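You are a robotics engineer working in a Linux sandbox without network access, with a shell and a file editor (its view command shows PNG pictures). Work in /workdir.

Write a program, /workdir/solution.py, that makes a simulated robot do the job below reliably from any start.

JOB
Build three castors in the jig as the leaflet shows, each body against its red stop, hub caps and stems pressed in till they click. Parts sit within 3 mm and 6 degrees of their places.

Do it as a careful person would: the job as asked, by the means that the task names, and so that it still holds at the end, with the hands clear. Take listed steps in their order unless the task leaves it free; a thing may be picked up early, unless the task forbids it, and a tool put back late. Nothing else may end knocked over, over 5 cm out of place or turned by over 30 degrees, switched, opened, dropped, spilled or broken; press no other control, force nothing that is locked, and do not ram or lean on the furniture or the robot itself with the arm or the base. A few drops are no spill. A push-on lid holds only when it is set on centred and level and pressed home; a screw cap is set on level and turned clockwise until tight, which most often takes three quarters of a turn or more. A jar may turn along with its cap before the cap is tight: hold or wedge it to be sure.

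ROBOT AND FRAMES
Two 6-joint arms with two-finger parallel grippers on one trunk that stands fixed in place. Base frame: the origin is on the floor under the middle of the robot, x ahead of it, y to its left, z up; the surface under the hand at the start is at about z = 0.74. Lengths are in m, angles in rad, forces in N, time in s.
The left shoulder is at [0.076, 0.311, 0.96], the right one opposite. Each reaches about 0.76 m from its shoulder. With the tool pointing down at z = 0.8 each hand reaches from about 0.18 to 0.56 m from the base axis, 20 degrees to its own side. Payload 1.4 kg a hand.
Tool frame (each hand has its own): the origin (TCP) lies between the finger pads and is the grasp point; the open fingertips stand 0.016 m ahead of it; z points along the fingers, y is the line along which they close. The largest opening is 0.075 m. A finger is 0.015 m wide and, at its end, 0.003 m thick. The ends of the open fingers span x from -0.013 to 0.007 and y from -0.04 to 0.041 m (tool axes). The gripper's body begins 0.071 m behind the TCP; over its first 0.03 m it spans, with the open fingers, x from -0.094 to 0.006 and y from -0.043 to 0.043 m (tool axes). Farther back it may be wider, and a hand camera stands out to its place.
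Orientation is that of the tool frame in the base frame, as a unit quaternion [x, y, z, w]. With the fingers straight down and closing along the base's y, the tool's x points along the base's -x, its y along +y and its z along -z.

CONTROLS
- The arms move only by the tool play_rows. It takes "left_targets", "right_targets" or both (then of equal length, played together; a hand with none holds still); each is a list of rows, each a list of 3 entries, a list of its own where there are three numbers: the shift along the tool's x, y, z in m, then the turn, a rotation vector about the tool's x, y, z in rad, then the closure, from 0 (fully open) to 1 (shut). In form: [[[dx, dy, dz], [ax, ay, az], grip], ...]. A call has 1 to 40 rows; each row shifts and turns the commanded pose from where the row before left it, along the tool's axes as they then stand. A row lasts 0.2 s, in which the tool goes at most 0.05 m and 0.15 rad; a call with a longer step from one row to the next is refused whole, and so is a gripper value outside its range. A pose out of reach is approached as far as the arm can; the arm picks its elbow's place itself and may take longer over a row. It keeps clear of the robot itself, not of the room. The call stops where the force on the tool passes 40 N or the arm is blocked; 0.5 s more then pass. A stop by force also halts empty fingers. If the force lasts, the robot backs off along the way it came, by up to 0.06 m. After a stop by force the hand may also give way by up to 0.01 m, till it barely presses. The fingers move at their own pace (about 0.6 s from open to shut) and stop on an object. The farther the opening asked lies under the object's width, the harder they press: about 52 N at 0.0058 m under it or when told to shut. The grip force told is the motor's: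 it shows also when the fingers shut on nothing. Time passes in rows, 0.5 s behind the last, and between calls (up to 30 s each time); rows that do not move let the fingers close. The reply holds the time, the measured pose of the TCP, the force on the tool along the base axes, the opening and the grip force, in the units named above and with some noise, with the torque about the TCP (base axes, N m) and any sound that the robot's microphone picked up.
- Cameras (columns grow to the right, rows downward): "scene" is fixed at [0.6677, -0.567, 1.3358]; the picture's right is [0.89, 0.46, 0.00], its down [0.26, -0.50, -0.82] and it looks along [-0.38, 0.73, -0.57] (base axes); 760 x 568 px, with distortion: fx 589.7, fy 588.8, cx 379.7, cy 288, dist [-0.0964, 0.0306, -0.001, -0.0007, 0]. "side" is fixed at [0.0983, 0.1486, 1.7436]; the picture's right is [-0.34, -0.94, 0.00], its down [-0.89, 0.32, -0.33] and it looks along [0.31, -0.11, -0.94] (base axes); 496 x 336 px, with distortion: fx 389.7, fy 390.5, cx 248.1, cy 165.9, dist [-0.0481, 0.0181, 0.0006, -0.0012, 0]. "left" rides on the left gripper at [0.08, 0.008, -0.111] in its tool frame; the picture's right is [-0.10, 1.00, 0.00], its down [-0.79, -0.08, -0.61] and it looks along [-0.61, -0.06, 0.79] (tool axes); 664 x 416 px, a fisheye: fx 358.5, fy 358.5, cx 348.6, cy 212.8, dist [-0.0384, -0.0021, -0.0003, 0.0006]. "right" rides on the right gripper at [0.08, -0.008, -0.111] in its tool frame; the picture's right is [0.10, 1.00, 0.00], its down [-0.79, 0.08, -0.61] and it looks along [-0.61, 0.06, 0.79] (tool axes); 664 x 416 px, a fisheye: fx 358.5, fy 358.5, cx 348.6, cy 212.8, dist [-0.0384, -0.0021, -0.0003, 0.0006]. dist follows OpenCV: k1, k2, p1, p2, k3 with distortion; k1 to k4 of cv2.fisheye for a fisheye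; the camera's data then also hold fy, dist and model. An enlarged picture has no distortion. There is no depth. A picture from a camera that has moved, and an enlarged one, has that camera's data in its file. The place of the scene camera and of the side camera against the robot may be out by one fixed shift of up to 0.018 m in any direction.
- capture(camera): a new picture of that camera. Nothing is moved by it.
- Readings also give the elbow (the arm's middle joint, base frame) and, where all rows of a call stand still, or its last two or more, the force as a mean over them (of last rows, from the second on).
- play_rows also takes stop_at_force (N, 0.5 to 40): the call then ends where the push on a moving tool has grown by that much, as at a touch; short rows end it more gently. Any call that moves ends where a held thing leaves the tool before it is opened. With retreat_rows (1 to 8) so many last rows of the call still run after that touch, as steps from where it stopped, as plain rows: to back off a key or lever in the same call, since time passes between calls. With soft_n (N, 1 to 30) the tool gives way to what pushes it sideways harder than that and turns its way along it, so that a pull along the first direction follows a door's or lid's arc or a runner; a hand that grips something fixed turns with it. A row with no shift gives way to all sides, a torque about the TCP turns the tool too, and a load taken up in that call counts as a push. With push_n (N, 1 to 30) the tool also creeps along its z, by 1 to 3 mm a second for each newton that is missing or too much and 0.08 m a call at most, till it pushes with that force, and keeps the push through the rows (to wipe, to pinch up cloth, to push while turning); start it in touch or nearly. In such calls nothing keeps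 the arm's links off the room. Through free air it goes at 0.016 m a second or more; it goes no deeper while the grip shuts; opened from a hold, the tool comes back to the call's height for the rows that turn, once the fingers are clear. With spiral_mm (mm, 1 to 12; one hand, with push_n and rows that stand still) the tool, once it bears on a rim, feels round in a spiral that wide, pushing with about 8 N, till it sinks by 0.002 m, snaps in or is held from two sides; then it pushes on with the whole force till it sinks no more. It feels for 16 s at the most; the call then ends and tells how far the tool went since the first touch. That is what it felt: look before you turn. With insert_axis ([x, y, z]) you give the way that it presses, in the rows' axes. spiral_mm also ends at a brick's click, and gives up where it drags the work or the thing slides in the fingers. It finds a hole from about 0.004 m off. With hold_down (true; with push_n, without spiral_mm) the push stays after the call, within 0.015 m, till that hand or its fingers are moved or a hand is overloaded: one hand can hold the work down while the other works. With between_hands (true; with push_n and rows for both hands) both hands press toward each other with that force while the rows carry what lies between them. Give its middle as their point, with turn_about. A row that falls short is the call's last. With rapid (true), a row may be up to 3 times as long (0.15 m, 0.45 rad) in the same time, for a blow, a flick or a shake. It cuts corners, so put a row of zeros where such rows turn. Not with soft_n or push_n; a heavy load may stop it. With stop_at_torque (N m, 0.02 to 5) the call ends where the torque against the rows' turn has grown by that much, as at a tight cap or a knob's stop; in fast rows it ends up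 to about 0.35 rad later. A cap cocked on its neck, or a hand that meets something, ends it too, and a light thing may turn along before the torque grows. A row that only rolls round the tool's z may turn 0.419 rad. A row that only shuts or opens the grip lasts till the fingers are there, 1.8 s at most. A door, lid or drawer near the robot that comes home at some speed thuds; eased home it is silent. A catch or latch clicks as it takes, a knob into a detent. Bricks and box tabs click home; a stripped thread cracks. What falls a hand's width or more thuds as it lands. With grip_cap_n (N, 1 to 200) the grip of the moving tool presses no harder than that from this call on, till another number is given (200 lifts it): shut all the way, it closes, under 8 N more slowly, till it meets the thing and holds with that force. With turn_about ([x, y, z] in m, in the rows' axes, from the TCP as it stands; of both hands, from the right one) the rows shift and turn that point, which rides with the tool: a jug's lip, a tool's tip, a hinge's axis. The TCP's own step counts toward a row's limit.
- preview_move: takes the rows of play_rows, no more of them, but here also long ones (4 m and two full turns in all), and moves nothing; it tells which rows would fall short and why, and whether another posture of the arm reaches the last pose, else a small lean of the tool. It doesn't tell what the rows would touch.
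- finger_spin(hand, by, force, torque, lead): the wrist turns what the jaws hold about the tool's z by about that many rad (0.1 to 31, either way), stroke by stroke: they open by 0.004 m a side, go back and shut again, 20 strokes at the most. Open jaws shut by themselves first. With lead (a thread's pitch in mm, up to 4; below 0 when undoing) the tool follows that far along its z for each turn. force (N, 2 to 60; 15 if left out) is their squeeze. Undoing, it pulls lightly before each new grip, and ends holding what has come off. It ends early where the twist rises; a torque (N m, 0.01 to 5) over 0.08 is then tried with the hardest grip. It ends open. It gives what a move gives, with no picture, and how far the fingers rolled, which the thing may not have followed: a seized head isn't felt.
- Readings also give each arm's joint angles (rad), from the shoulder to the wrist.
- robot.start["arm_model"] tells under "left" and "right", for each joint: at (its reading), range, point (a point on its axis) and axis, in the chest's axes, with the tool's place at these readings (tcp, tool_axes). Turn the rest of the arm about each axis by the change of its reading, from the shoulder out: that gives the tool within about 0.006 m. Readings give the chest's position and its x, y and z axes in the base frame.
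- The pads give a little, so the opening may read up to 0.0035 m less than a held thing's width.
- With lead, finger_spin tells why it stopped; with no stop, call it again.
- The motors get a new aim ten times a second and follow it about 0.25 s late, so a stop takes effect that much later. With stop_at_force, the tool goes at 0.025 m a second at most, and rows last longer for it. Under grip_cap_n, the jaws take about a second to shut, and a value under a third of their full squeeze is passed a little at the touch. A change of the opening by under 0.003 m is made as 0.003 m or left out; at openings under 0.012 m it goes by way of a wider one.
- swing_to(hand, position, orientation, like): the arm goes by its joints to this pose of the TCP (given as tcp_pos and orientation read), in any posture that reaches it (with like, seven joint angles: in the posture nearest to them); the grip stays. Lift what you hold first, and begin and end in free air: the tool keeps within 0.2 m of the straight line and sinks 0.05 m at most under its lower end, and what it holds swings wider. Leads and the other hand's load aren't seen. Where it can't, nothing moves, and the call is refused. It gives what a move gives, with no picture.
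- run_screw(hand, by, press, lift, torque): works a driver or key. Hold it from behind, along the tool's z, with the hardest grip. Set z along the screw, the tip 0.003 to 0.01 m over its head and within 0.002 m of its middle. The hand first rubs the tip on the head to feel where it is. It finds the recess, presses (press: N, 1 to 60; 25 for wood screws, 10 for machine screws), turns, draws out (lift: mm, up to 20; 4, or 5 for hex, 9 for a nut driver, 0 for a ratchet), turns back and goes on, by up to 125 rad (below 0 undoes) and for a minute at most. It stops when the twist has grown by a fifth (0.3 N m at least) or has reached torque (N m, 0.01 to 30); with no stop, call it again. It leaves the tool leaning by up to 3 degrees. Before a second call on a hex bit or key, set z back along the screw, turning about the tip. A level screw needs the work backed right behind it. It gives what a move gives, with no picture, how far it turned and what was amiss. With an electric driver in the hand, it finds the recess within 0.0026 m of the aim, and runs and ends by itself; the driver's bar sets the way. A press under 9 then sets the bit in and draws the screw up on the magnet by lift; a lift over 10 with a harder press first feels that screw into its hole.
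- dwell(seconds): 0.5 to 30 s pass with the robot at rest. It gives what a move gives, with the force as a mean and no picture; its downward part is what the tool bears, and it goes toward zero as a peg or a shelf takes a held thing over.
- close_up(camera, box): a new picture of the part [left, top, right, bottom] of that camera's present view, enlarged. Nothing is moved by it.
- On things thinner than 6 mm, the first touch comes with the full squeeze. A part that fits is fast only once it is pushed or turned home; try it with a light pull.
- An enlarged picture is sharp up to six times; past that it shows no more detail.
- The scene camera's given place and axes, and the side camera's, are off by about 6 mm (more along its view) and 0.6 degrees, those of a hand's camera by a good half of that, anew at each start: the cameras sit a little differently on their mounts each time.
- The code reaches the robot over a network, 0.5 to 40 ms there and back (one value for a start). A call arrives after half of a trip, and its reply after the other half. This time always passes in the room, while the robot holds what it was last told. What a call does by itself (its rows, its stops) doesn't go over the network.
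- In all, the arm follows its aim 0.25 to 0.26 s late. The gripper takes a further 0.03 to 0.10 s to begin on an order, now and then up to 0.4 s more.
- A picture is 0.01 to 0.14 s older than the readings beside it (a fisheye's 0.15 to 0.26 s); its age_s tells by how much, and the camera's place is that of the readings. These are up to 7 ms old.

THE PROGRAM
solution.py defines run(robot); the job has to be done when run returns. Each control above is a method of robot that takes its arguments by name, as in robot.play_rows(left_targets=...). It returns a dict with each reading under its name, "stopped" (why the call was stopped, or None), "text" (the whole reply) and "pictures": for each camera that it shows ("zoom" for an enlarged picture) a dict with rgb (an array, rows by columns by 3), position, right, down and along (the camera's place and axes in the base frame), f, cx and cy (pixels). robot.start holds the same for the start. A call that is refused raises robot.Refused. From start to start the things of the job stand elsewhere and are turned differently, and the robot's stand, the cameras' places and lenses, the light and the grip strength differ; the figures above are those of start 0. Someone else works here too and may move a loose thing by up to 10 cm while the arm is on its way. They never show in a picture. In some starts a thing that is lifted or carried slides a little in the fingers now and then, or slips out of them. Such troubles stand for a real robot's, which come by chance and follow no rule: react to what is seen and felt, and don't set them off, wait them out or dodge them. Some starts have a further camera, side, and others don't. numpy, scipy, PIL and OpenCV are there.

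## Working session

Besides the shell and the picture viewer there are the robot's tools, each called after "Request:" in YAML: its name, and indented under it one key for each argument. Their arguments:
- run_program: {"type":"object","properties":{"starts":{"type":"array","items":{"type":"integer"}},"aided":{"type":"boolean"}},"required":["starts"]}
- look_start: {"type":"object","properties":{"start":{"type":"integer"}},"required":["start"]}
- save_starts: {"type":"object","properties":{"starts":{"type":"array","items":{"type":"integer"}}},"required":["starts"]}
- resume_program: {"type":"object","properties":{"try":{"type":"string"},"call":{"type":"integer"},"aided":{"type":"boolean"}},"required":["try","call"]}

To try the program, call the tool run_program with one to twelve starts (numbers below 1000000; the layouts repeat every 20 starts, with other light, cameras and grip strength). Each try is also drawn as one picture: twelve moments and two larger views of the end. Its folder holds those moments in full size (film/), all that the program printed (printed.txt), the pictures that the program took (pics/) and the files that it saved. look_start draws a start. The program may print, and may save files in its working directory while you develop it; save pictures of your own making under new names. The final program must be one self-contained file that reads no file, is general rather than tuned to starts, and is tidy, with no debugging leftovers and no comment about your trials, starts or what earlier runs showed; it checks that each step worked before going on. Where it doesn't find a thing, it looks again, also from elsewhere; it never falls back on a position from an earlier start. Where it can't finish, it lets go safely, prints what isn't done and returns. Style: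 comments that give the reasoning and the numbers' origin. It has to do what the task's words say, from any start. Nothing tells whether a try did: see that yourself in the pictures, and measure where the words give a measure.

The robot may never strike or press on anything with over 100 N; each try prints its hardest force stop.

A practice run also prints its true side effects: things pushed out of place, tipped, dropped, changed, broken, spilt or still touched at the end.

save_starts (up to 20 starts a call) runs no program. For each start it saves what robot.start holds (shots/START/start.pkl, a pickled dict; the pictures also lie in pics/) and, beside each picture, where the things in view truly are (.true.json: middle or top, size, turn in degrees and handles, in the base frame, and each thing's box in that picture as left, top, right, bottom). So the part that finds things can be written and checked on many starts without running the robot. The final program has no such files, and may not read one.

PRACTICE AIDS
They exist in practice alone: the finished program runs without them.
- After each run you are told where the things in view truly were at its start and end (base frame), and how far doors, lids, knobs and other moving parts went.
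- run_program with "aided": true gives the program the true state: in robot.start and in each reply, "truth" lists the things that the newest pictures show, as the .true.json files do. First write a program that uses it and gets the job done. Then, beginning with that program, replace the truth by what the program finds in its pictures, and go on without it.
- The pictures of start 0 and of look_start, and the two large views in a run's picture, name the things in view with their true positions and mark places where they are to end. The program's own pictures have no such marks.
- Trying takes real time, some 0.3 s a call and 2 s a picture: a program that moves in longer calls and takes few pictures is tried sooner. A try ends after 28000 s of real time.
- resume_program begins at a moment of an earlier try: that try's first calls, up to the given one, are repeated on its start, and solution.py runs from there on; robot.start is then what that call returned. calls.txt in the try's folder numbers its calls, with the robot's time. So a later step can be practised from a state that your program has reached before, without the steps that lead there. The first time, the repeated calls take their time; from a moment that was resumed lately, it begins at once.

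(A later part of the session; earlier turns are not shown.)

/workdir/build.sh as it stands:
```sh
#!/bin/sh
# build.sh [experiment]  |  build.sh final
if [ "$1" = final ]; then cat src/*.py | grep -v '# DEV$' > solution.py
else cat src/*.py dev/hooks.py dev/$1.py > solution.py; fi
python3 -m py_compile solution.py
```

```bash
cd /workdir && ./build.sh x0 && cat src/25_search.py src/30_arm.py
```

```text
# ---------------------------------------------------------------- searching

TABLE_Z = 0.74    # in the base frame, as the task gives it; only the first search leans on it


def ground_grid(x0, x1, y0, y1, step, z):
    x, y = np.meshgrid(np.arange(x0, x1, step), np.arange(y0, y1, step))
    return np.stack([x, y, np.full_like(x, z)], -1)


def peaks(score, count, apart):
    """Index pairs of the highest spots of a map, at least so many cells apart."""
    score, out = score.copy(), []
    for _ in range(count):
        i, j = np.unravel_index(np.argmax(score), score.shape)
        out.append((i, j))
        score[max(i - apart, 0):i + apart + 1, max(j - apart, 0):j + apart + 1] = -np.inf
    return out


def find_jig(picture, camera, cover=()):
    """The best Fit of the jig anywhere in a picture whose camera is roughly at this base frame pose."""
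    step = 3 * MM
    grid = ground_grid(0.1, 0.9, -0.55, 0.65, step, TABLE_Z + BOARD + PLATE + 6 * MM)
    P = apply(inv(camera), grid)
    colour = np.log(picture.sample(picture.project(P)) + 10)
    blue = np.clip(colour[..., 2] - colour[..., 0], 0, 1) * picture.shows(P)
    r = np.hypot(*np.mgrid[-14:15, -14:15]) * step / MM

    def mean(low, high):
        band = ((r >= low) & (r < high)).astype(np.float32)
        return cv2.filter2D(blue.astype(np.float32), -1, band / band.sum())

    # A nest is a blue ring, round a bare middle, on a bare plate; a blue floor has neither.
    ring = cv2.dilate(np.clip(mean(13, 28) - 0.75 * mean(33, 42) - 0.25 * mean(0, 8), 0, None), np.ones((3, 3)))
    yaws = np.arange(-90, 90, 4) * DEG
    rows = []
    for yaw in yaws:
        d = np.array([-np.sin(yaw), np.cos(yaw)]) * PITCH / step
        rows.append(sum(np.sqrt(cv2.warpAffine(ring, np.c_[np.eye(2), k * d], ring.shape[::-1])) for k in (-1, 0, 1)))
    rows = np.array(rows)
    fits = []
    for i, j in peaks(rows.max(0), 3, 12):
        for about in (0, np.pi):
            guess = inv(camera) @ flat(*grid[i, j, :2], TABLE_Z + BOARD, yaws[rows[:, i, j].argmax()] + about)
            depth = np.r_[unit(inv(guess)[:3, 3]) * 15 * MM, 0, 0, 0]
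            fits.append(Fit([picture], JIG, guess, np.c_[spread(3 * MM, 2.5 * DEG), depth], cover))
    return max(fits, key=lambda f: f.share**2 * f.count)

# ---------------------------------------------------------------- arms

JOINTS = [0, 1, 3, 4, 5, 6]                    # of the seven that are read, the third is a dummy
STRAIGHT = np.array([0, 0, 0, 0, np.pi / 2, 0])
FINGERS_DOWN = np.diag([-1.0, 1.0, -1.0])
STIFFNESS = np.array([80, 80, 80, 10, 10, 10])  # N m/rad: motor torque over lag, pressing on the board
FRICTION = np.array([3.5, 10, 9, 6, 7, 7]) * 1e-3    # rad by which a sliding joint trails its aim
FLEX = np.array([1.5, 1.5, 1.5, 9, 12, 12]) * 1e-3   # rad/(N m) that a link gives behind its motor
PLAY = np.array([2.5, 0.7, 0.7, 1.2, 1.5, 1.0]) * 1e-3   # rad of backlash and such that no model tells
# The robot halts a hand that nears the slab under its shoulders. The slab's front and top in the chest's
# frame, and the balls (tool frame, radius) that have to keep off it, were mapped with preview_move.
SLAB_FRONT, SLAB_TOP, PEDESTAL = 0.16, -0.12, 0.05
BULK = np.array([(80, 0, -111, 32), (0, 0, 16, 42), *[(x, y, -71, 38) for x in (8, -96) for y in (-43, 43)]]) * MM


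class Trouble(Exception):
    """A step did not go as it should have."""


class Stopped(Trouble):
    """The robot ended a move early."""


class Hopeless(Trouble):
    """Another try would not help."""


class Linkage:
    """An arm as its readings describe it, in the chest's frame: a turret, three parallel joints, a wrist."""

    def __init__(self, model):
        at, point, axis, ends = (np.array(model[k], float)[JOINTS] for k in ('at', 'point', 'axis', 'range'))
        tool = nearest_rotation(np.transpose(model['tool_axes']))
        self.foot = np.r_[point[0, :2], point[1, 2]]
        self.inset = norm(point[1] - self.foot)
        self.upper, self.fore = norm(point[2] - point[1]), norm(point[3] - point[2])
        side = np.cross(EZ, unit((point[3] - self.foot) * [1, 1, 0]))
        link = rot(side * at[1:4].sum()) @ EZ
        self.sign = np.sign([axis[0, 2], *(axis[1:4] @ side), axis[4] @ np.cross(link, side), -axis[5] @ tool[:, 2]])
        forearm = point[3] - point[2]
        self.crook = np.arctan2(forearm @ np.cross(side, EZ), forearm[2]) - at[1] - at[2]
        self.link = (point[4] - point[3]) @ link
        self.offset = tool.T @ (model['tcp'] - point[3] - self.link * link)
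        self.low, self.high = np.sort((ends - STRAIGHT[:, None]) * self.sign[:, None]).T

    def angles(self, read):
        return self.sign * (np.array(read)[JOINTS] - STRAIGHT)

    def forward(self, a):
        """The tool's pose, and the axis of each joint and a point on it."""
        turret = rot(EZ * a[0])
        slopes = np.cumsum(a[1:4]) + [0, self.crook, 0]
        steps = (np.outer(np.sin(slopes), turret[:, 0]) + np.outer(np.cos(slopes), EZ)) * np.c_[[self.upper, self.fore, self.link]]
        points = np.cumsum(np.vstack([self.foot, self.inset * turret[:, 0], steps, np.zeros(3)]), 0)
        pitched = turret @ rot(EY * (slopes[2] - np.pi))
        leaned = pitched @ rot(EX * a[4])
        R = leaned @ rot(EZ * a[5]) @ FINGERS_DOWN
        axes = np.array([EZ, *[turret[:, 1]] * 3, pitched[:, 0], leaned[:, 2]])
        return pose(R, points[5] + R @ self.offset), axes, points

    def inverse(self, T):
        """The angles that put the tool there, with the elbow up; None beyond the arm's length."""
        centre = T[:3, 3] - T[:3, :3] @ self.offset - self.foot
        turret = heading(centre)
        M = rot(-EZ * turret) @ T[:3, :3] @ FINGERS_DOWN
        slope = np.pi + np.arctan2(M[0, 2], M[2, 2])
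        out = np.hypot(*centre[:2]) - self.inset - self.link * np.sin(slope)
        up = centre[2] - self.link * np.cos(slope)
        c = (out**2 + up**2 - self.upper**2 - self.fore**2) / (2 * self.upper * self.fore)
        if abs(c) > 0.999:
            return None
        bend = np.arccos(c)
        shoulder = np.arctan2(out, up) - np.arctan2(self.fore * np.sin(bend), self.upper + self.fore * c)
        elbow = bend - self.crook
        return np.array([turret, shoulder, elbow, slope - shoulder - elbow,
                         -np.arcsin(np.clip(M[1, 2], -1, 1)), np.arctan2(M[1, 0], M[1, 1])])

    def bend(self, a):
        return a[2] + self.crook

    def room(self, a):
        """How far the nearest joint is from its end; the stretched elbow counts as an end."""
        return min((a - self.low).min(), (self.high - a).min(), self.bend(a) - 0.25)

    def off_body(self, a):
        """How far the hand is from where the robot would halt it."""
        P = apply(self.forward(a)[0], BULK[:, :3])
        slab = np.linalg.norm(np.maximum(P[:, ::2] - [SLAB_FRONT, SLAB_TOP], 0), axis=1)
        pedestal = np.linalg.norm(P[:, :2] - self.foot[:2], axis=1) - PEDESTAL
        return (np.minimum(slab, pedestal) - BULK[:, 3]).min()

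    def weight(self, a):
        """Gravity's torque on each joint, from rough masses; the calibration takes up their errors."""
        T, axes, p = self.forward(a)
        centres = np.array([(p[1] + p[2]) / 2, (p[2] + p[3]) / 2, p[4], p[5], apply(T, (-0.04, 0, -0.09))])
        masses = np.array([1.3, 1.0, 0.45, 0.4, 0.7])
        beyond = np.triu(np.ones((6, 5)), -1) * masses
        arms = beyond @ centres - beyond.sum(1)[:, None] * p
        return (np.cross(arms, -9.81 * EZ) * axes).sum(1)


class Calibration:
    """Where the hand truly is in the jig's frame, learnt from every picture that shows the jig.

    The unknowns are the chest's pose (6), the zero of each joint (6), how much more each link sags
    than usual (6) and the camera's place on the hand (6).
    """

    def __init__(self, linkage, chest, mount):
        self.linkage, self.chest_guess, self.mount_guess = linkage, chest, mount
        self.prior = np.diag(np.r_[0.03, 0.03, 0.015, 0.003, 0.003, 0.08, 0.015, 0.025, 0.025, 0.04, 0.04, 0.06,
                                   FLEX * 0.5, [3 * MM] * 3, [0.3 * DEG] * 3]**2)
        self.sightings = []
        self.adopt(np.zeros(24), self.prior)

    def adopt(self, x, cov):
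        self.x, self.cov = x, cov
        self.chest, self.mount = self.chest_guess @ nudge(x[:6]), self.mount_guess @ nudge(x[18:])

    def set_mount(self, mount, cov):
        self.mount_guess, self.prior[18:, 18:] = mount, cov
        self.adopt(np.r_[self.x[:18], np.zeros(6)], self.prior)

    def error(self, weight):
        return self.x[6:12] + (FLEX + self.x[12:18]) * weight

    def frames(self, a, weight=None):
        """The tool's pose, and each joint's twist (shift of the jig's origin, turn) as a column."""
        T, axes, points = self.linkage.forward(a + self.error(self.linkage.weight(a) if weight is None else weight))
        axes = axes @ self.chest[:3, :3].T
        return self.chest @ T, np.hstack([np.cross(apply(self.chest, points), axes), axes]).T

    def solve(self, T):
        a = self.linkage.inverse(inv(self.chest) @ T)
        return None if a is None else a - self.error(self.linkage.weight(a - self.x[6:12]))

    def linear(self, a, weight):
        T, twists = self.frames(a, weight)
        camera = T @ self.mount
        H = np.hstack([adjoint(self.chest), twists, twists * weight, adjoint(camera)])
        return camera, H, (twists * PLAY**2) @ twists.T

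    def camera(self, a):
        """The camera's pose at these readings, and its covariance as a twist of the jig's frame."""
        camera, H, play = self.linear(a, self.linkage.weight(a))
        return camera, H @ self.cov @ H.T + play

    def learn(self, a, camera, cov):
        self.sightings.append((a, self.linkage.weight(a), camera, cov))
        for _ in range(4 if len(self.sightings) < 8 else 1):
            information = np.linalg.inv(self.prior)
            pull = -information @ self.x
            for a, weight, seen, cov in self.sightings:
                expected, H, play = self.linear(a, weight)
                miss = gap(np.eye(4), seen @ inv(expected))
                W = np.linalg.inv(cov + play)
                if len(self.sightings) > 4:
                    W /= 1 + miss @ W @ miss / 30    # a wild sighting counts for little
                information, pull = information + H.T @ W @ H, pull + H.T @ W @ miss
            cov = np.linalg.inv(information)
            self.adopt(self.x + cov @ pull, cov)


class Arm:
    """Moves one arm by aims for its joints, since friction, stiffness and sag are all a matter of joints."""

    def __init__(self, robot, side):
        self.robot, self.side, self.clicks = robot, side, 0
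        self.linkage = Linkage(robot.start['arm_model'][side])
        self.chest = pose(nearest_rotation(np.transpose(robot.start['chest axes'])), robot.start['chest position'])
        self.read(robot.start)
        self.aim, self.command, self.in_step = self.angles.copy(), None, False
        self.lens = Picture(robot.start['pictures'][side])
        self.calibration = Calibration(self.linkage, self.chest, inv(self.read_pose) @ self.lens.read_pose)
        self.drift = np.eye(4)       # what the last picture showed beyond the calibration
        self.band = np.array([-FRICTION, FRICTION])    # each joint's lag when it slides either way
        self.closure, self.squeeze = 0.0, 200
        self.held, self.grip, self.grasp = None, None, None    # the part, the grip on it, its pose in the tool's frame

    def call(self, control, **arguments):
        try:
            reply = getattr(self.robot, control)(**arguments)
        except self.robot.Refused as refusal:
            self.in_step = False
            raise Trouble(f'{control} was refused: {refusal}') from None
        self.clicks += sum(line.startswith('heard') and ('snap' in line or 'click' in line) for line in reply['text'].splitlines())
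        return reply

    def read(self, reply):
        self.reply = reply
        self.opening = reply[self.side + '_opening']
        self.read_pose = pose(Rotation.from_quat(reply[self.side + '_orientation']).as_matrix(), reply[self.side + '_tcp_pos'])
        # The angles are rounded to 1 mrad, the TCP to 0.1 mm: it gives the long links another digit.
        a = self.linkage.angles(reply[self.side + '_joint angles'])
        T, axes, points = self.linkage.forward(a)
        J = np.cross(axes, T[:3, 3] - points).T
        miss = apply(inv(self.chest), self.read_pose[:3, 3]) - T[:3, 3]
        self.angles = a + J.T @ np.linalg.solve(J @ J.T + 0.02 * np.eye(3), miss)

    def tool(self, a=None):
        return self.drift @ self.calibration.frames(self.angles if a is None else a)[0]

    def solve(self, T, room=0.03):
        a = self.calibration.solve(inv(self.drift) @ T)
        return a if a is not None and self.linkage.room(a) > room else None

    def levers(self, point):
        """How a point of the hand moves, and how the hand turns, for each joint."""
        twists = self.calibration.frames(self.angles)[1]
        return np.vstack([twists[:3] - skew(point) @ twists[3:], twists[3:]])

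    def get_in_step(self):
        """Rows are relative to a commanded pose that no reading tells; swing_to sets it outright."""
        if self.in_step:
            return
        self.aim = self.angles + self.bias
        T = self.chest @ self.linkage.forward(self.aim)[0]
        T[:3, 3] = T[:3, 3].round(4)
        self.command = inv(self.chest) @ T
        self.read(self.call('swing_to', hand=self.side, position=T[:3, 3].tolist(),
                            orientation=Rotation.from_matrix(T[:3, :3]).as_quat().tolist(),
                            like=self.reply[self.side + '_joint angles']))
        self.in_step = True

    def play(self, aims, opening=None, rest=1):
        """One row for each aim, then rows of rest."""
        aims = list(aims) + [aims[-1] if len(aims) else self.aim] * rest
        if opening is not None:
            self.closure = float(np.clip(1 - opening / WIDEST, 0, 1))
        rows = []
        for aim in aims:
            start = self.command
            step = gap(start, self.linkage.forward(aim)[0])
            parts = int(max(norm(step[:3]) / 0.047, norm(step[3:]) / 0.145)) + 1
            for k in range(1, parts + 1):
                # The robot takes four decimals of a row; what is rounded off goes into the next one.
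                row = gap(self.command, start @ nudge(step * k / parts)).round(4) * (aim is not self.aim)
                self.command = self.command @ nudge(row)
                rows.append([*row.reshape(2, 3).tolist(), self.closure])
            self.aim = aim
        self.aim = self.aim.copy()
        for first in range(0, len(rows), 40):
            self.read(self.call('play_rows', **{self.side + '_targets': rows[first:first + 40]}, grip_cap_n=self.squeeze))
            # A row that falls short is no stop, but it leaves the commanded pose unknown all the same.
            reason = self.reply['stopped'] or next((key for key in self.reply if 'out of reach' in key), None)
            if reason:
                self.aim, self.in_step = self.angles + self.bias, False
                raise Stopped(reason)

    @property
    def bias(self):
        return self.band.mean(0)

    def follow(self, path, pace=30 * MM, free=True, opening=None):
        """Goes through these angles at up to `pace` a row, each aim ahead of its joint by the friction."""
        path = np.array([self.angles, *path])
        # A joint's turn is counted as the way it takes the tool; the wrist's somewhat more, for the turn itself.
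        way = np.r_[0, np.cumsum(np.abs(np.diff(path, axis=0) * [0.5, 0.45, 0.4, 0.3, 0.3, 0.25]).max(1) + 1e-9)]
        rows = int(way[-1] / pace * 1.5) + 2
        marks = way[-1] * (1 - np.cos(np.linspace(0, np.pi, rows + 1))) / 2
        points = np.column_stack([np.interp(marks, way, column) for column in path.T])
        lag, aims, slid = self.aim - self.angles, [], np.zeros(6)
        for before, point in zip(points, points[1:]):
            lag = np.clip(lag + (point - before) / 1.5e-3 * FRICTION, *self.band)
            slid = np.where(slid * (point - before) < 0, 0, slid) + point - before
            aims.append(point + lag)
        self.play(aims, opening)
        if free:
            # Friction changes with posture and load, so each joint that slid a good way tells it anew.
            self.band += 0.4 * np.array([slid < -0.012, slid > 0.012]) * np.clip(points[-1] - self.angles, -0.01, 0.01)
            self.band[1] = np.maximum(self.band[1], self.band[0])

    def line(self, start, end):
        """The angles along a straight line of the tool."""
        step = gap(start, end)
        count = int(max(norm(step[:3]) / 0.01, norm(step[3:]) / 0.05)) + 1
        path = [self.solve(start @ nudge(step * k / count), 0.0) for k in range(1, count + 1)]
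        if any(a is None for a in path):
            raise Trouble('the way leads out of reach')
        return path

    def glide(self, T, pace=10 * MM, free=True):
        self.follow(self.line(self.tool(), T), pace, free)

    def rise(self, height, pace=8 * MM):
        self.follow(self.line(self.tool(), self.tool(self.raised(self.angles, height))), pace)

    def raised(self, a, height):
        """The angles with the hand that much higher, drawn in towards the shoulder if need be."""
        T = moved(self.tool(a), EZ * height)
        inward = unit((apply(self.calibration.chest, self.linkage.foot) - T[:3, 3]) * [1, 1, 0])
        for back in np.arange(0, 0.15, 0.01):
            b = self.solve(moved(T, inward * back))
            if b is not None:
                return b
        return a

    def steer(self, point, *steps):
        """The angles that shift a point of the hand by each of these short steps, with the last two
        joints left alone: asked for a mere few mrad, they would stick and then jump by a millimetre."""
        links = np.array([[1, 0, 0], [0, 1, 0], [0, 0, 1], [0, -1, -1], [0, 0, 0], [0, 0, 0]])
        J = self.levers(point)[:3] @ links
        return [self.angles + links @ np.linalg.solve(J, step) for step in steps]

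    def relax(self):
        """Takes any load off the hand, so that it stays where it is when the fingers let go."""
        self.play(np.linspace(self.aim, self.angles + self.bias, 3)[1:], rest=0)

    def set_opening(self, opening):
        self.play([self.aim] * 3, opening, rest=0)

    def pushing(self, point, force):
        """How far beyond their place the joints are to be aimed to push with this force at this point.

        The wrist is so soft (0.2 N/mm sideways) that a push by a shifted tool pose would twist the work."""
        return (self.levers(point)[:3].T @ force) * (1 / STIFFNESS + FLEX)

    def give(self, point, force):
        """How much farther than it is the point is read while it pushes with this force."""
        J = self.levers(point)[:3]
        return J @ (J.T @ force * FLEX)

    def load(self, point):
        """The force that the hand exerts at this point, from the joints' lag; friction blurs it by 2 N."""
        lag = self.aim - self.angles - self.bias
        J = self.levers(point)[:3].T / (STIFFNESS * FRICTION)[:, None]
        return np.linalg.lstsq(J, lag / FRICTION, rcond=None)[0]
```

```bash
cd /workdir && cat src/40_bench.py src/45_finding.py src/55_lookout.py
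```

```text
# ---------------------------------------------------------------- the bench
# From here on all poses are in the jig's frame. The board, which carries the jig and the leaflet's
# stand, was measured in pictures from above.

GROUND = [block(-190, 410, -315, 315, -40, 0, 9), block(-900, 900, -900, 900, -60, -BOARD / MM, 9)]
LEAFLET = Solid(MM * np.array([(x, y, z) for y in (-220, 215) for x, z in ((200, 0), (410, 0), (410, 330), (380, 330))]), 15 * MM)
# Whatever else lies on the table keeps a hand's width from the board; it is taken as 7 cm high.
CLUTTER = block(-400, 600, -800, -420, -10, 70, 20 * MM)
# The forks of a stem's cradle, in the frame of the stem (x down).
FORKS = [block(0, 17, -9, 9, z, z + 4, 2 * MM) for z in (13, 38)]

UPRIGHT = np.eye(4)
CRADLED = pose(rot(EY * np.pi / 2), (0, 0, 17 * MM))


def toppled(rim, end, length):
    """The lie of a round thing that rests on the rim of its head and on its end; its z points along x."""
    slope = np.arctan2(rim - end, length)
    return pose(rot(EY * (np.pi / 2 + slope)), (0, 0, rim * np.cos(slope)))


AXLE_LYING = toppled(10 * MM, 4 * MM, 60 * MM)
STEM_LYING = toppled(5.4 * MM, 8 * MM, COLLAR)


def ground(P):
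    """The height of what lies under these points: the table, the board or the jig's plate."""
    def within(solid):
        return ((solid.corners.min(0) < P) & (P < solid.corners.max(0)))[..., :2].all(-1)
    return np.where(within(JIG.solids[0]), PLATE, np.where(within(GROUND[0]), 0.0, -BOARD))


def clearance(moving, fixed, enough):
    """The least gap between two lists of (solid, pose), or `enough` if it is more."""
    if not moving or not fixed:
        return enough
    centres, radii = zip(*[(np.array([apply(T, s.middle) for s, T in items]), np.array([s.radius for s, _ in items]))
                           for items in (moving, fixed)])
    apart = np.linalg.norm(centres[0][:, None] - centres[1], axis=2) - radii[0][:, None] - radii[1]
    least = enough
    for i, j in np.argwhere(apart < enough):
        (a, A), (b, B) = moving[i], fixed[j]
        D = inv(B) @ A
        if b.distance(apply(D, a.middle)) - a.radius < least:
            least = min(least, b.distance(apply(D, a.points)).min())
            if len(b.points) > 8:
                least = min(least, a.distance(apply(inv(D), b.points)).min())
    return least


def root_of(cov):
    values, vectors = np.linalg.eigh(cov)
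    return vectors * np.sqrt(np.maximum(values, 0))


class Thing:
    """A loose part: its pose T as last seen, and how it lies on a level surface at height `level`."""

    def __init__(self, shape, place, lie=UPRIGHT):
        self.shape, self.nest = shape, None
        self.rest(place, lie)

    def rest(self, place, lie):
        self.T, self.lie, self.level = place @ lie, lie, place[2, 3]

    def place(self):
        """The level frame under the thing."""
        P = self.T @ inv(self.lie)
        return flat(*P[:2, 3], self.level, heading(P[:3, 0]))

    def middle(self):
        ends = corners(self.solids())
        return (ends.min(0) + ends.max(0)) / 2

    def solids(self, T=None):
        return [(s, self.T if T is None else T) for s in self.shape.solids]

    def forks(self):
        return [(s, self.T) for s in FORKS] if self.lie is CRADLED else []


class View:
    """What a hand's camera sees from where it stands. If the jig shows, it sets the camera's pose right."""

    def __init__(self, bench, arm, close=None):
        self.bench, self.arm, self.pictures = bench, arm, []
        self.camera, self.cov = arm.calibration.camera(arm.angles)
        self.hand = [(s, inv(arm.calibration.mount) @ T) for s, T in hand_solids(arm.opening)[:7]]
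        self.add(close)

    def add(self, close=None):
        """Takes the whole picture, or an enlarged one that holds the given points."""
        arm = self.arm
        self.pictures.append(self.take(close))
        fit = Fit(self.pictures, JIG, inv(self.camera), 1.3 * root_of(self.cov), self.cover(jig=False))
        note('jig', self, fit)  # DEV
        self.anchor(fit, learn=close is None)

    def anchor(self, fit, learn):
        calibration = self.arm.calibration
        self.anchored = fit.count >= 40 and fit.share > 0.36
        if self.anchored:
            self.camera, self.cov = inv(fit.T), fit.cov
            if learn and fit.share > 0.55:
                calibration.learn(self.arm.angles, self.camera, fit.own_cov)
        self.arm.drift = self.camera @ inv(calibration.camera(self.arm.angles)[0])

    def take(self, points=None):
        arm = self.arm
        if points is None:
            return Picture(arm.call('capture', camera=arm.side)['pictures'][arm.side])
        u = arm.lens.project(apply(inv(self.camera), points))
        if not self.pictures:
            # A view's first picture has to show enough of the jig as well, if that can be had.
            jig = visible_edges(arm.lens, JIG, inv(self.camera), self.cover(jig=False))[1]
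            both = np.vstack([u, jig[np.argsort(np.abs(jig - u.mean(0)).max(1))[:60]]])
            u = both if np.ptp(both, axis=0).max() < arm.lens.height else u
        half = float(np.clip(np.ptp(u, axis=0).max() / 2 + 12, 56, arm.lens.height / 2 - 2))
        middle = np.clip((u.min(0) + u.max(0)) / 2, half + 1, np.array([arm.lens.width, arm.lens.height]) - half - 1)
        box = np.r_[middle - half, middle + half].round().astype(int).tolist()
        return Picture(arm.call('close_up', camera=arm.side, box=box)['pictures']['zoom'])

    def cover(self, but=None, jig=True):
        """All that may stand in the way of the view, in the camera's frame."""
        arm, back = self.arm, inv(self.camera)
        items = list(self.hand)
        if arm.held is not None and arm.held is not but:
            items += arm.held.solids(inv(arm.calibration.mount) @ arm.grasp)
        others = [item for thing in self.bench.standing() if thing is not but for item in thing.solids()]
        if jig:
            rings = JIG.walls if but is not None and but.shape is AXLE else JIG.rings
            others += [(s, np.eye(4)) for s in JIG.solids[1:] + rings]
        return items + [(s, back @ T) for s, T in others]

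    def fit(self, thing, T, root):
        """Fits a thing that should be at T, unsure by `root` along and about the jig's axes."""
        own = adjoint(pose(T[:3, :3].T)) @ root
        both = np.c_[own, adjoint(inv(T)) @ root_of(self.cov)]
        fit = Fit(self.pictures, thing.shape, inv(self.camera) @ T, root_of(both @ both.T), self.cover(thing))
        fit.seen = self.camera @ fit.T
        note('fit', self, fit)  # DEV
        return fit

    def resting(self, thing, sd, yaw_sd=4 * DEG):
        """Looks for a thing where it was last; if it is there, its pose is brought up to date."""
        fit = self.fit(thing, thing.place() @ thing.lie, spread([sd, sd, 0.3 * MM], [0.3 * DEG, 0.3 * DEG, yaw_sd]))
        if fit:
            thing.T = fit.seen
        return fit

    def shows(self, thing):
        """Whether the thing's place is near and nearly all in sight."""
        T = inv(self.camera) @ thing.T
        count = len(visible_edges(self.pictures[0], thing.shape, T, self.cover(thing), border=20)[0])
        return norm(T[:3, 3]) < 0.33 and count > 0.8 * len(visible_edges(self.pictures[0], thing.shape, T, [], -500)[0]) > 0

    def enlarged(self, thing):
        """This view with a close-up of the thing in place of its earlier ones."""
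        del self.pictures[1:]
        self.add(corners(thing.solids()))
        return self

    def in_hand(self):
        """Measures how the held thing sits in the fingers. The pads fix it sideways; it may slide or pivot."""
        arm = self.arm
        tool = inv(arm.calibration.mount)
        back = adjoint(inv(arm.grasp) @ shift(0, 0, 10 * MM))
        fits = []
        for scale in (0.35, 1, 3):
            root = back @ spread(np.array([1.2 * scale, 0.4, 1.2 * scale]) * MM, np.array([min(scale, 1), 2 * scale, scale]) * DEG)
            fits.append(Fit(self.pictures, arm.held.shape, tool @ arm.grasp, root, self.cover(arm.held)))
        # A freer fit has to be clearly better, or the estimate would wander where the picture tells little.
        fit = fits[np.argmax([fit.share - 0.03 * k for k, fit in enumerate(fits)])]
        note('held', self, fit, np.array([fit.share for fit in fits]))  # DEV
        if fit:
            arm.grasp = arm.calibration.mount @ fit.T
        return bool(fit)


def corners(items):
    return np.vstack([apply(T, s.corners) for s, T in items])


class Bench:
    """All that is known to stand on the table."""

    def __init__(self, arms):
        self.arms, self.things = arms, []
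        self.fixtures = [(s, np.eye(4)) for s in GROUND + [LEAFLET, CLUTTER] + JIG.solids + JIG.rings]

    def standing(self):
        return [t for t in self.things if all(t is not arm.held for arm in self.arms)]

    def obstacles(self, arm, but=None, others=True):
        items = list(self.fixtures)
        for thing in self.standing():
            items += thing.forks() + (thing.solids() if thing is not but else [])
        for other in self.arms:
            if others and other is not arm:
                items += self.hand(other, other.tool(), other.opening)
        return items

    @staticmethod
    def hand(arm, T, opening):
        items = [(s, T @ P) for s, P in hand_solids(opening)]
        return items + (arm.held.solids(T @ arm.grasp) if arm.held is not None else [])

    def travel(self, arm, goal, opening=None):
        """Takes the arm to these angles by the lowest way that is clear, so that nothing can fall far."""
        arm.get_in_step()
        obstacles = self.obstacles(arm)
        widest = max(arm.opening, opening or 0)
        start, routes = arm.angles, []
        heights = [arm.tool(a)[2, 3] for a in (start, goal)]
        for level in [-1] + list(np.arange(min(heights) + 0.02, 0.26, 0.02)):
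            via = [arm.raised(a, level - z) if level > z else a for a, z in zip((start, goal), heights)]
            path = [start, *via, goal]
            samples = [a for p, q in zip(path, path[1:]) for a in np.linspace(p, q, int(np.abs(q - p).max() / 0.03) + 2)[1:]]
            ends = [arm.tool(a)[:3, 3] for a in (start, goal)]
            spare = 0.0
            for a in samples:
                T = arm.tool(a)
                # Near its ends the way is as tight as they are; in between the hand trails by a centimetre.
                wanted = min(16 * MM, 0.3 * min(norm(T[:3, 3] - end) for end in ends))
                spare = min(spare, clearance(self.hand(arm, T, widest), obstacles, wanted) - wanted, arm.linkage.off_body(a) - wanted)
                if routes and spare < routes[-1][0]:
                    break
            else:
                routes.append((spare, path))
            if spare >= 0:
                break
        spare, path = routes[-1]
        if spare < -12 * MM:
            raise Trouble('no clear way for the hand')
        arm.follow(path[1:], opening=opening)

# ---------------------------------------------------------------- finding parts

CELL, TILE = 2.5 * MM, 24      # the search steps by a cell; a tile of cells shares one outline
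SEARCHED = (-230 * MM, 240 * MM, -420 * MM, 360 * MM)     # up to the leaflet, and a strip of table round the board
ALL_ROUND = np.arange(0, 360, 6) * DEG
# The ways in which each part may rest and be turned, the usual ones first.
LIES = {AXLE: [(UPRIGHT, [0.0]), (AXLE_LYING, ALL_ROUND)],
        WHEEL: [(UPRIGHT, [0.0])],
        BODY: [(UPRIGHT, [0.0]), (UPRIGHT, ALL_ROUND)],
        CAP: [(UPRIGHT, [0.0])],
        STEM: [(CRADLED, [0.0]), (STEM_LYING, ALL_ROUND)]}


def bare_logarithm(view):
    """The view's log colours, with NaN where the hand or a known thing is in the way."""
    picture = view.pictures[0]
    mask = np.zeros(picture.rgb.shape[:2], np.uint8)
    for solid, T in view.cover():
        cv2.fillConvexPoly(mask, cv2.convexHull(picture.project(apply(T, solid.points)).astype(np.int32)), 1)
    log = cv2.GaussianBlur(np.log(picture.rgb + 10), (0, 0), 0.8)
    log[cv2.dilate(mask, np.ones((7, 7))) > 0] = np.nan
    return log


def outline_scores(view, log, shape, T, offsets):
    """For the shape at T, shifted by each offset: how much of its outline is in sight, and how well that shows."""
    picture, seen = view.pictures[0], inv(view.camera) @ T
    P, u, normal, kind, group = visible_edges(picture, shape, seen, [], border=-150)
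    if len(P) < 12:
        return 0.0, 0.0
    few = np.linspace(0, len(P) - 1, min(len(P), 36)).astype(int)
    C, u, normal, kind, group = apply(seen, P[few]), u[few], normal[few], kind[few], group[few]
    slopes = np.stack([(picture.project(C + MM * axis) - u) / MM for axis in view.camera[:3, :3]])
    pixels = (u + (offsets @ slopes.reshape(3, -1)).reshape(len(offsets), -1, 2)).astype(np.float32)
    inside, outside = (cv2.remap(log, pixels + np.float32(side * normal), None, cv2.INTER_NEAREST, borderValue=[np.nan] * 3)
                       for side in (-2, 2))
    step = inside - outside
    merit = np.where(kind == ANY, np.abs(step).max(2), np.einsum('nkc,kc->nk', step, EDGE_WEIGHTS[kind]))
    merit = np.tanh(1.5 * np.maximum(merit / EDGE_STEP[kind] - 0.2, 0))
    # Steel and rubber are grey: log red over blue is under 0.3 on them, 0.5 on the board and over 1 on cloth.
    tints = [np.abs(side[..., 0] - side[..., 2]) for side in (inside, outside)]
    merit *= np.where(kind == ANY, np.clip(2 - np.maximum(tints[0], tints[1] - 0.5) / 0.3, 0, 1), 1)
    sight, merit = np.isfinite(merit), np.nan_to_num(merit)
    # Any straight edge looks like a shank, so the ends have to show as well.
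    shares = [(merit[:, part].sum(1) + 0.2) / (sight[:, part].sum(1) + 1) for part in (group == 0, group > 0) if part.any()]
    return sight.mean(1), sight.mean(1) * np.prod(shares, 0)**(1 / len(shares))


def likely_places(views, shape, lie, yaws, area):
    """(score, place) for the shape, the likeliest first, by how well its outline shows in all the views together."""
    x0, x1, y0, y1 = area
    grid = ground_grid(x0, x1, y0, y1, CELL, 0.0)
    grid[..., 2] = ground(grid)
    centring = shift(*-corners([(s, lie) for s in shape.solids]).mean(0)[:2], 0)
    tiles = [np.s_[i:i + TILE, j:j + TILE] for i in range(0, grid.shape[0], TILE) for j in range(0, grid.shape[1], TILE)]
    # Beyond 0.42 m a pixel is more than a millimetre, and thin parts fade.
    near = [(view, bare_logarithm(view), [(tile, grid[tile].mean((0, 1))) for tile in tiles]) for view in views]
    near = [(view, log, [(tile, c) for tile, c in centres if norm(c - view.camera[:3, 3]) < 0.42
                         and view.pictures[0].shows(apply(inv(view.camera), c), -30)]) for view, log, centres in near]
    scores = []
    for yaw in yaws:
        sums = np.zeros((2, *grid.shape[:2]))
        for view, log, centres in near:
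            own = np.zeros_like(sums)
            for tile, c in centres:
                found = outline_scores(view, log, shape, flat(*c, yaw) @ centring @ lie, (grid[tile] - c).reshape(-1, 3))
                for layer, values in zip(own, found):
                    layer[tile].flat = values * (0.3 / norm(c - view.camera[:3, 3]))**2
            # The views agree only to a cell or so.
            sums += [cv2.dilate(layer, np.ones((3, 3))) for layer in own]
        # Clutter fits any outline a little, wherever it is laid; a part stands out from its surroundings.
        score = sums[1] / (sums[0] + 0.3)
        scores.append(score - 0.7 * cv2.blur(score, (13, 13)))
    scores = np.array(scores)
    best = scores.max(0)
    return [(best[i, j], flat(*grid[i, j], yaws[scores[:, i, j].argmax()]) @ centring)
            for i, j in peaks(best, 10, 7) if best[i, j] > 0.2]


def clearness(fits):
    """How well these fits bear a thing out, as a whole and in its least clear feature."""
    fits = [fit for fit in fits if fit.count >= 20]
    if not fits:
        return 0.0
    borne, groups = np.concatenate([fit.borne for fit in fits]), np.concatenate([fit.groups for fit in fits])
    return min([borne.mean()] + [1.6 * borne[groups == g].mean() for g in set(groups) if (groups == g).sum() > 7])


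def candidates(bench, views, shape, lie, yaws, area):
    """(clearness, thing) for what may be such a part and is not yet known, the clearest first."""
    taken = [item for t in bench.standing() for item in t.solids()] + [(s, np.eye(4)) for s in JIG.rings + JIG.solids[1:]]
    found = []
    for score, place in likely_places(views, shape, lie, yaws, area):
        thing = Thing(shape, place, lie)
        if clearance(thing.solids(), taken, 0.0) > -2 * MM:
            ranges = [norm(view.camera[:3, 3] - place[:3, 3]) for view in views]
            fits = [views[i].resting(thing, 2.5 * MM) for i in np.argsort(ranges)[::-1] if ranges[i] < 0.45]
            found.append((score, clearness(fits), thing))
            note('candidate', shape.name, score, clearness(fits), thing.T[:3, 3].round(3) * 1e3, heading(thing.place()[:3, 0]) / DEG)  # DEV
    return [(clear, thing) for score, clear, thing in sorted(found, key=lambda f: -f[0] * f[1]) if clear > 0.3]

# ---------------------------------------------------------------- looking round

COUNTS = {WHEEL: 6, BODY: 3, CAP: 3, STEM: 3, AXLE: 3}
# Where each hand looks to see its half of the bench: x and y in mm, azimuth and slant in degrees.
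ROUND = {'right': ((-110, -300, 30, 15), (60, -300, -20, 25), (-40, -170, 0, 10)),
         'left': ((-110, -60, -30, 10), (90, -40, 20, 30), (90, 210, -20, 20), (-100, 210, 20, 5))}


class Lookout:
    """Finds the jig and the parts with the hands' cameras."""

    def __init__(self, robot, bench, hands):
        self.robot, self.bench, self.hands = robot, bench, hands
        self.view = None

    def locate_jig(self):
        """A first guess of the jig's place from whichever camera shows it best."""
        pictures = [Picture(data) for data in self.robot.start['pictures'].values()]
        fits = [(find_jig(p, p.read_pose), p) for p in pictures]
        fit, picture = max(fits, key=lambda f: f[0].share**2 * f[0].count)
        if fit.share < 0.5:
            raise Trouble('the jig is not to be seen')
        T = picture.read_pose @ fit.T
        jig = flat(*T[:2, 3], TABLE_Z + BOARD, heading(T[:3, 0]))
        for arm in self.bench.arms:
            arm.calibration = Calibration(arm.linkage, inv(jig) @ arm.chest, arm.calibration.mount)

    def viewpoint(self, arm, target, distance, azimuth=0.0, slant=15 * DEG):
        """Cost and angles of a pose that shows the target in the clear band over the fingertips, about as wished."""
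        sight = np.array([-np.sin(20 * DEG), 0, np.cos(20 * DEG)])
        obstacles = self.bench.obstacles(arm, others=False)
        options = []
        for turn, tilt in itertools.product(np.arange(-120, 121, 15) * DEG, np.arange(-30, 51, 8) * DEG):
            R = rot(EZ * turn) @ rot(-EY * tilt) @ FINGERS_DOWN
            tool = pose(R, target - R @ (sight * distance + arm.calibration.mount[:3, 3]))
            a = arm.solve(tool, 0.15)
            if a is not None and arm.linkage.off_body(a) > 15 * MM:
                options.append((wrap(turn - azimuth)**2 + 6 * (tilt + 20 * DEG - slant)**2, a, tool))
        for cost, a, tool in sorted(options, key=lambda o: o[0]):
            if tool[2, 3] > 0.11 and clearance(self.bench.hand(arm, tool, WIDEST), obstacles, 0.025) >= 0.025:
                return cost, a
        return np.inf, None

    def look(self, target, azimuth=0.0, slant=25 * DEG, distance=0.27, arms=None):
        """A view of the target from the hand that suits best, or None. Shut, the fingers hide least."""
        options = [(*self.viewpoint(arm, target, distance, azimuth, slant), arm) for arm in arms or self.bench.arms]
        _, a, arm = min(options, key=lambda o: o[0] + 0.6 * (o[2] is not self.hands.working))
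        if a is None:
            return None
        self.hands.use(arm)
        self.bench.travel(arm, a, 0.0)
        self.view = View(self.bench, arm)
        return self.view

    def calibrate(self, arm):
        """Finds the camera's place on the hand by the fingers, and the arm's errors by the jig."""
        self.hands.use(arm)
        calibration, own = arm.calibration, np.sign(arm.linkage.foot[1])
        for target in ((-0.03, 0, 0), (-0.06, own * 0.08, 0), (-0.1, own * 0.15, 0)):
            a = self.viewpoint(arm, np.array(target), 0.30, slant=25 * DEG)[1]
            if a is None:
                continue
            self.bench.travel(arm, a, WIDEST)
            view = View(self.bench, arm)
            view.pictures.append(view.take(apply(view.camera @ inv(calibration.mount), OPEN_FINGERS.samples[:, :3])))
            mount = calibration.mount
            fingers = Fit(view.pictures, OPEN_FINGERS, inv(mount), adjoint(mount) @ spread(3.5 * MM, 0.3 * DEG))
            jig = find_jig(view.pictures[0], view.pictures[0].read_pose, view.hand)
            note('fingers', view, fingers, gap(mount, inv(fingers.T)) * 1e3)  # DEV
            note('jig', view, jig)  # DEV
            if fingers.share > 0.5 and jig.share > 0.55:
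                back = adjoint(fingers.T)
                calibration.sightings.clear()
                calibration.set_mount(inv(fingers.T), back @ (fingers.cov + spread(0.2 * MM, 0.1 * DEG)**2) @ back.T)
                view.anchor(jig, learn=True)
                return
        raise Trouble(f'the {arm.side} camera does not show the jig')

    def confirm(self, thing):
        """Whether a doubtful find is borne out by a close-up, for which the hand goes nearer if need be."""
        if self.view is None or not self.view.shows(thing):
            self.look(thing.middle(), slant=30 * DEG)
        if self.view is None:
            return False
        clear = clearness([self.view.enlarged(thing).resting(thing, 2.5 * MM)])
        note('confirm', thing.shape.name, clear, thing.T[:3, 3].round(3) * 1e3)  # DEV
        return clear > 0.52

    def missing(self, shape):
        return COUNTS[shape] - sum(thing.shape is shape for thing in self.bench.things)

    def find(self, views, shapes, area=SEARCHED):
        """Adds to the bench what is missing of these shapes and shows in the views."""
        views, bench = [view for view in views if view is not None], self.bench
        for shape in shapes:
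            for lie, yaws in LIES[shape]:
                doubts = 0
                for clear, thing in candidates(bench, views, shape, lie, yaws, area) if self.missing(shape) else []:
                    others = [item for other in bench.standing() for item in other.solids()]
                    if self.missing(shape) and doubts < 3 and clearance(thing.solids(), others, 0.0) > -2 * MM:
                        if clear > 0.72 or self.confirm(thing):
                            bench.things.append(thing)
                        else:
                            doubts += 1

    def search(self, shapes, rounds=3):
        """Looks over the whole bench; while something is missing, again from other sides."""
        for turn, more in ((0, 0), (-45, 15), (45, 15))[:rounds]:
            if not any(self.missing(shape) for shape in shapes):
                break
            views = []
            for arm in self.bench.arms[::-1]:
                if not arm.calibration.sightings:
                    self.calibrate(arm)
                for x, y, azimuth, slant in ROUND[arm.side]:
                    views.append(self.look(np.array([x, y, 0]) * MM, (azimuth + turn) * DEG, (slant + more) * DEG, 0.28, [arm]))
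            self.find(views, shapes)

    def search_near(self, shape, where):
        """A part that was moved or dropped is within some 12 cm of where it was."""
        x, y = np.clip(where[:2], (-0.17, -0.36), (0.15, 0.3))
        views = [self.look(np.array([x + dx, y, 0]), azimuth * DEG, slant * DEG, 0.29)
                 for dx, azimuth, slant in ((0.04, -25, 25), (-0.03, 25, 10))]
        self.find(views, [shape], np.r_[where[0] + np.array([-0.13, 0.13]), where[1] + np.array([-0.13, 0.13])])
```

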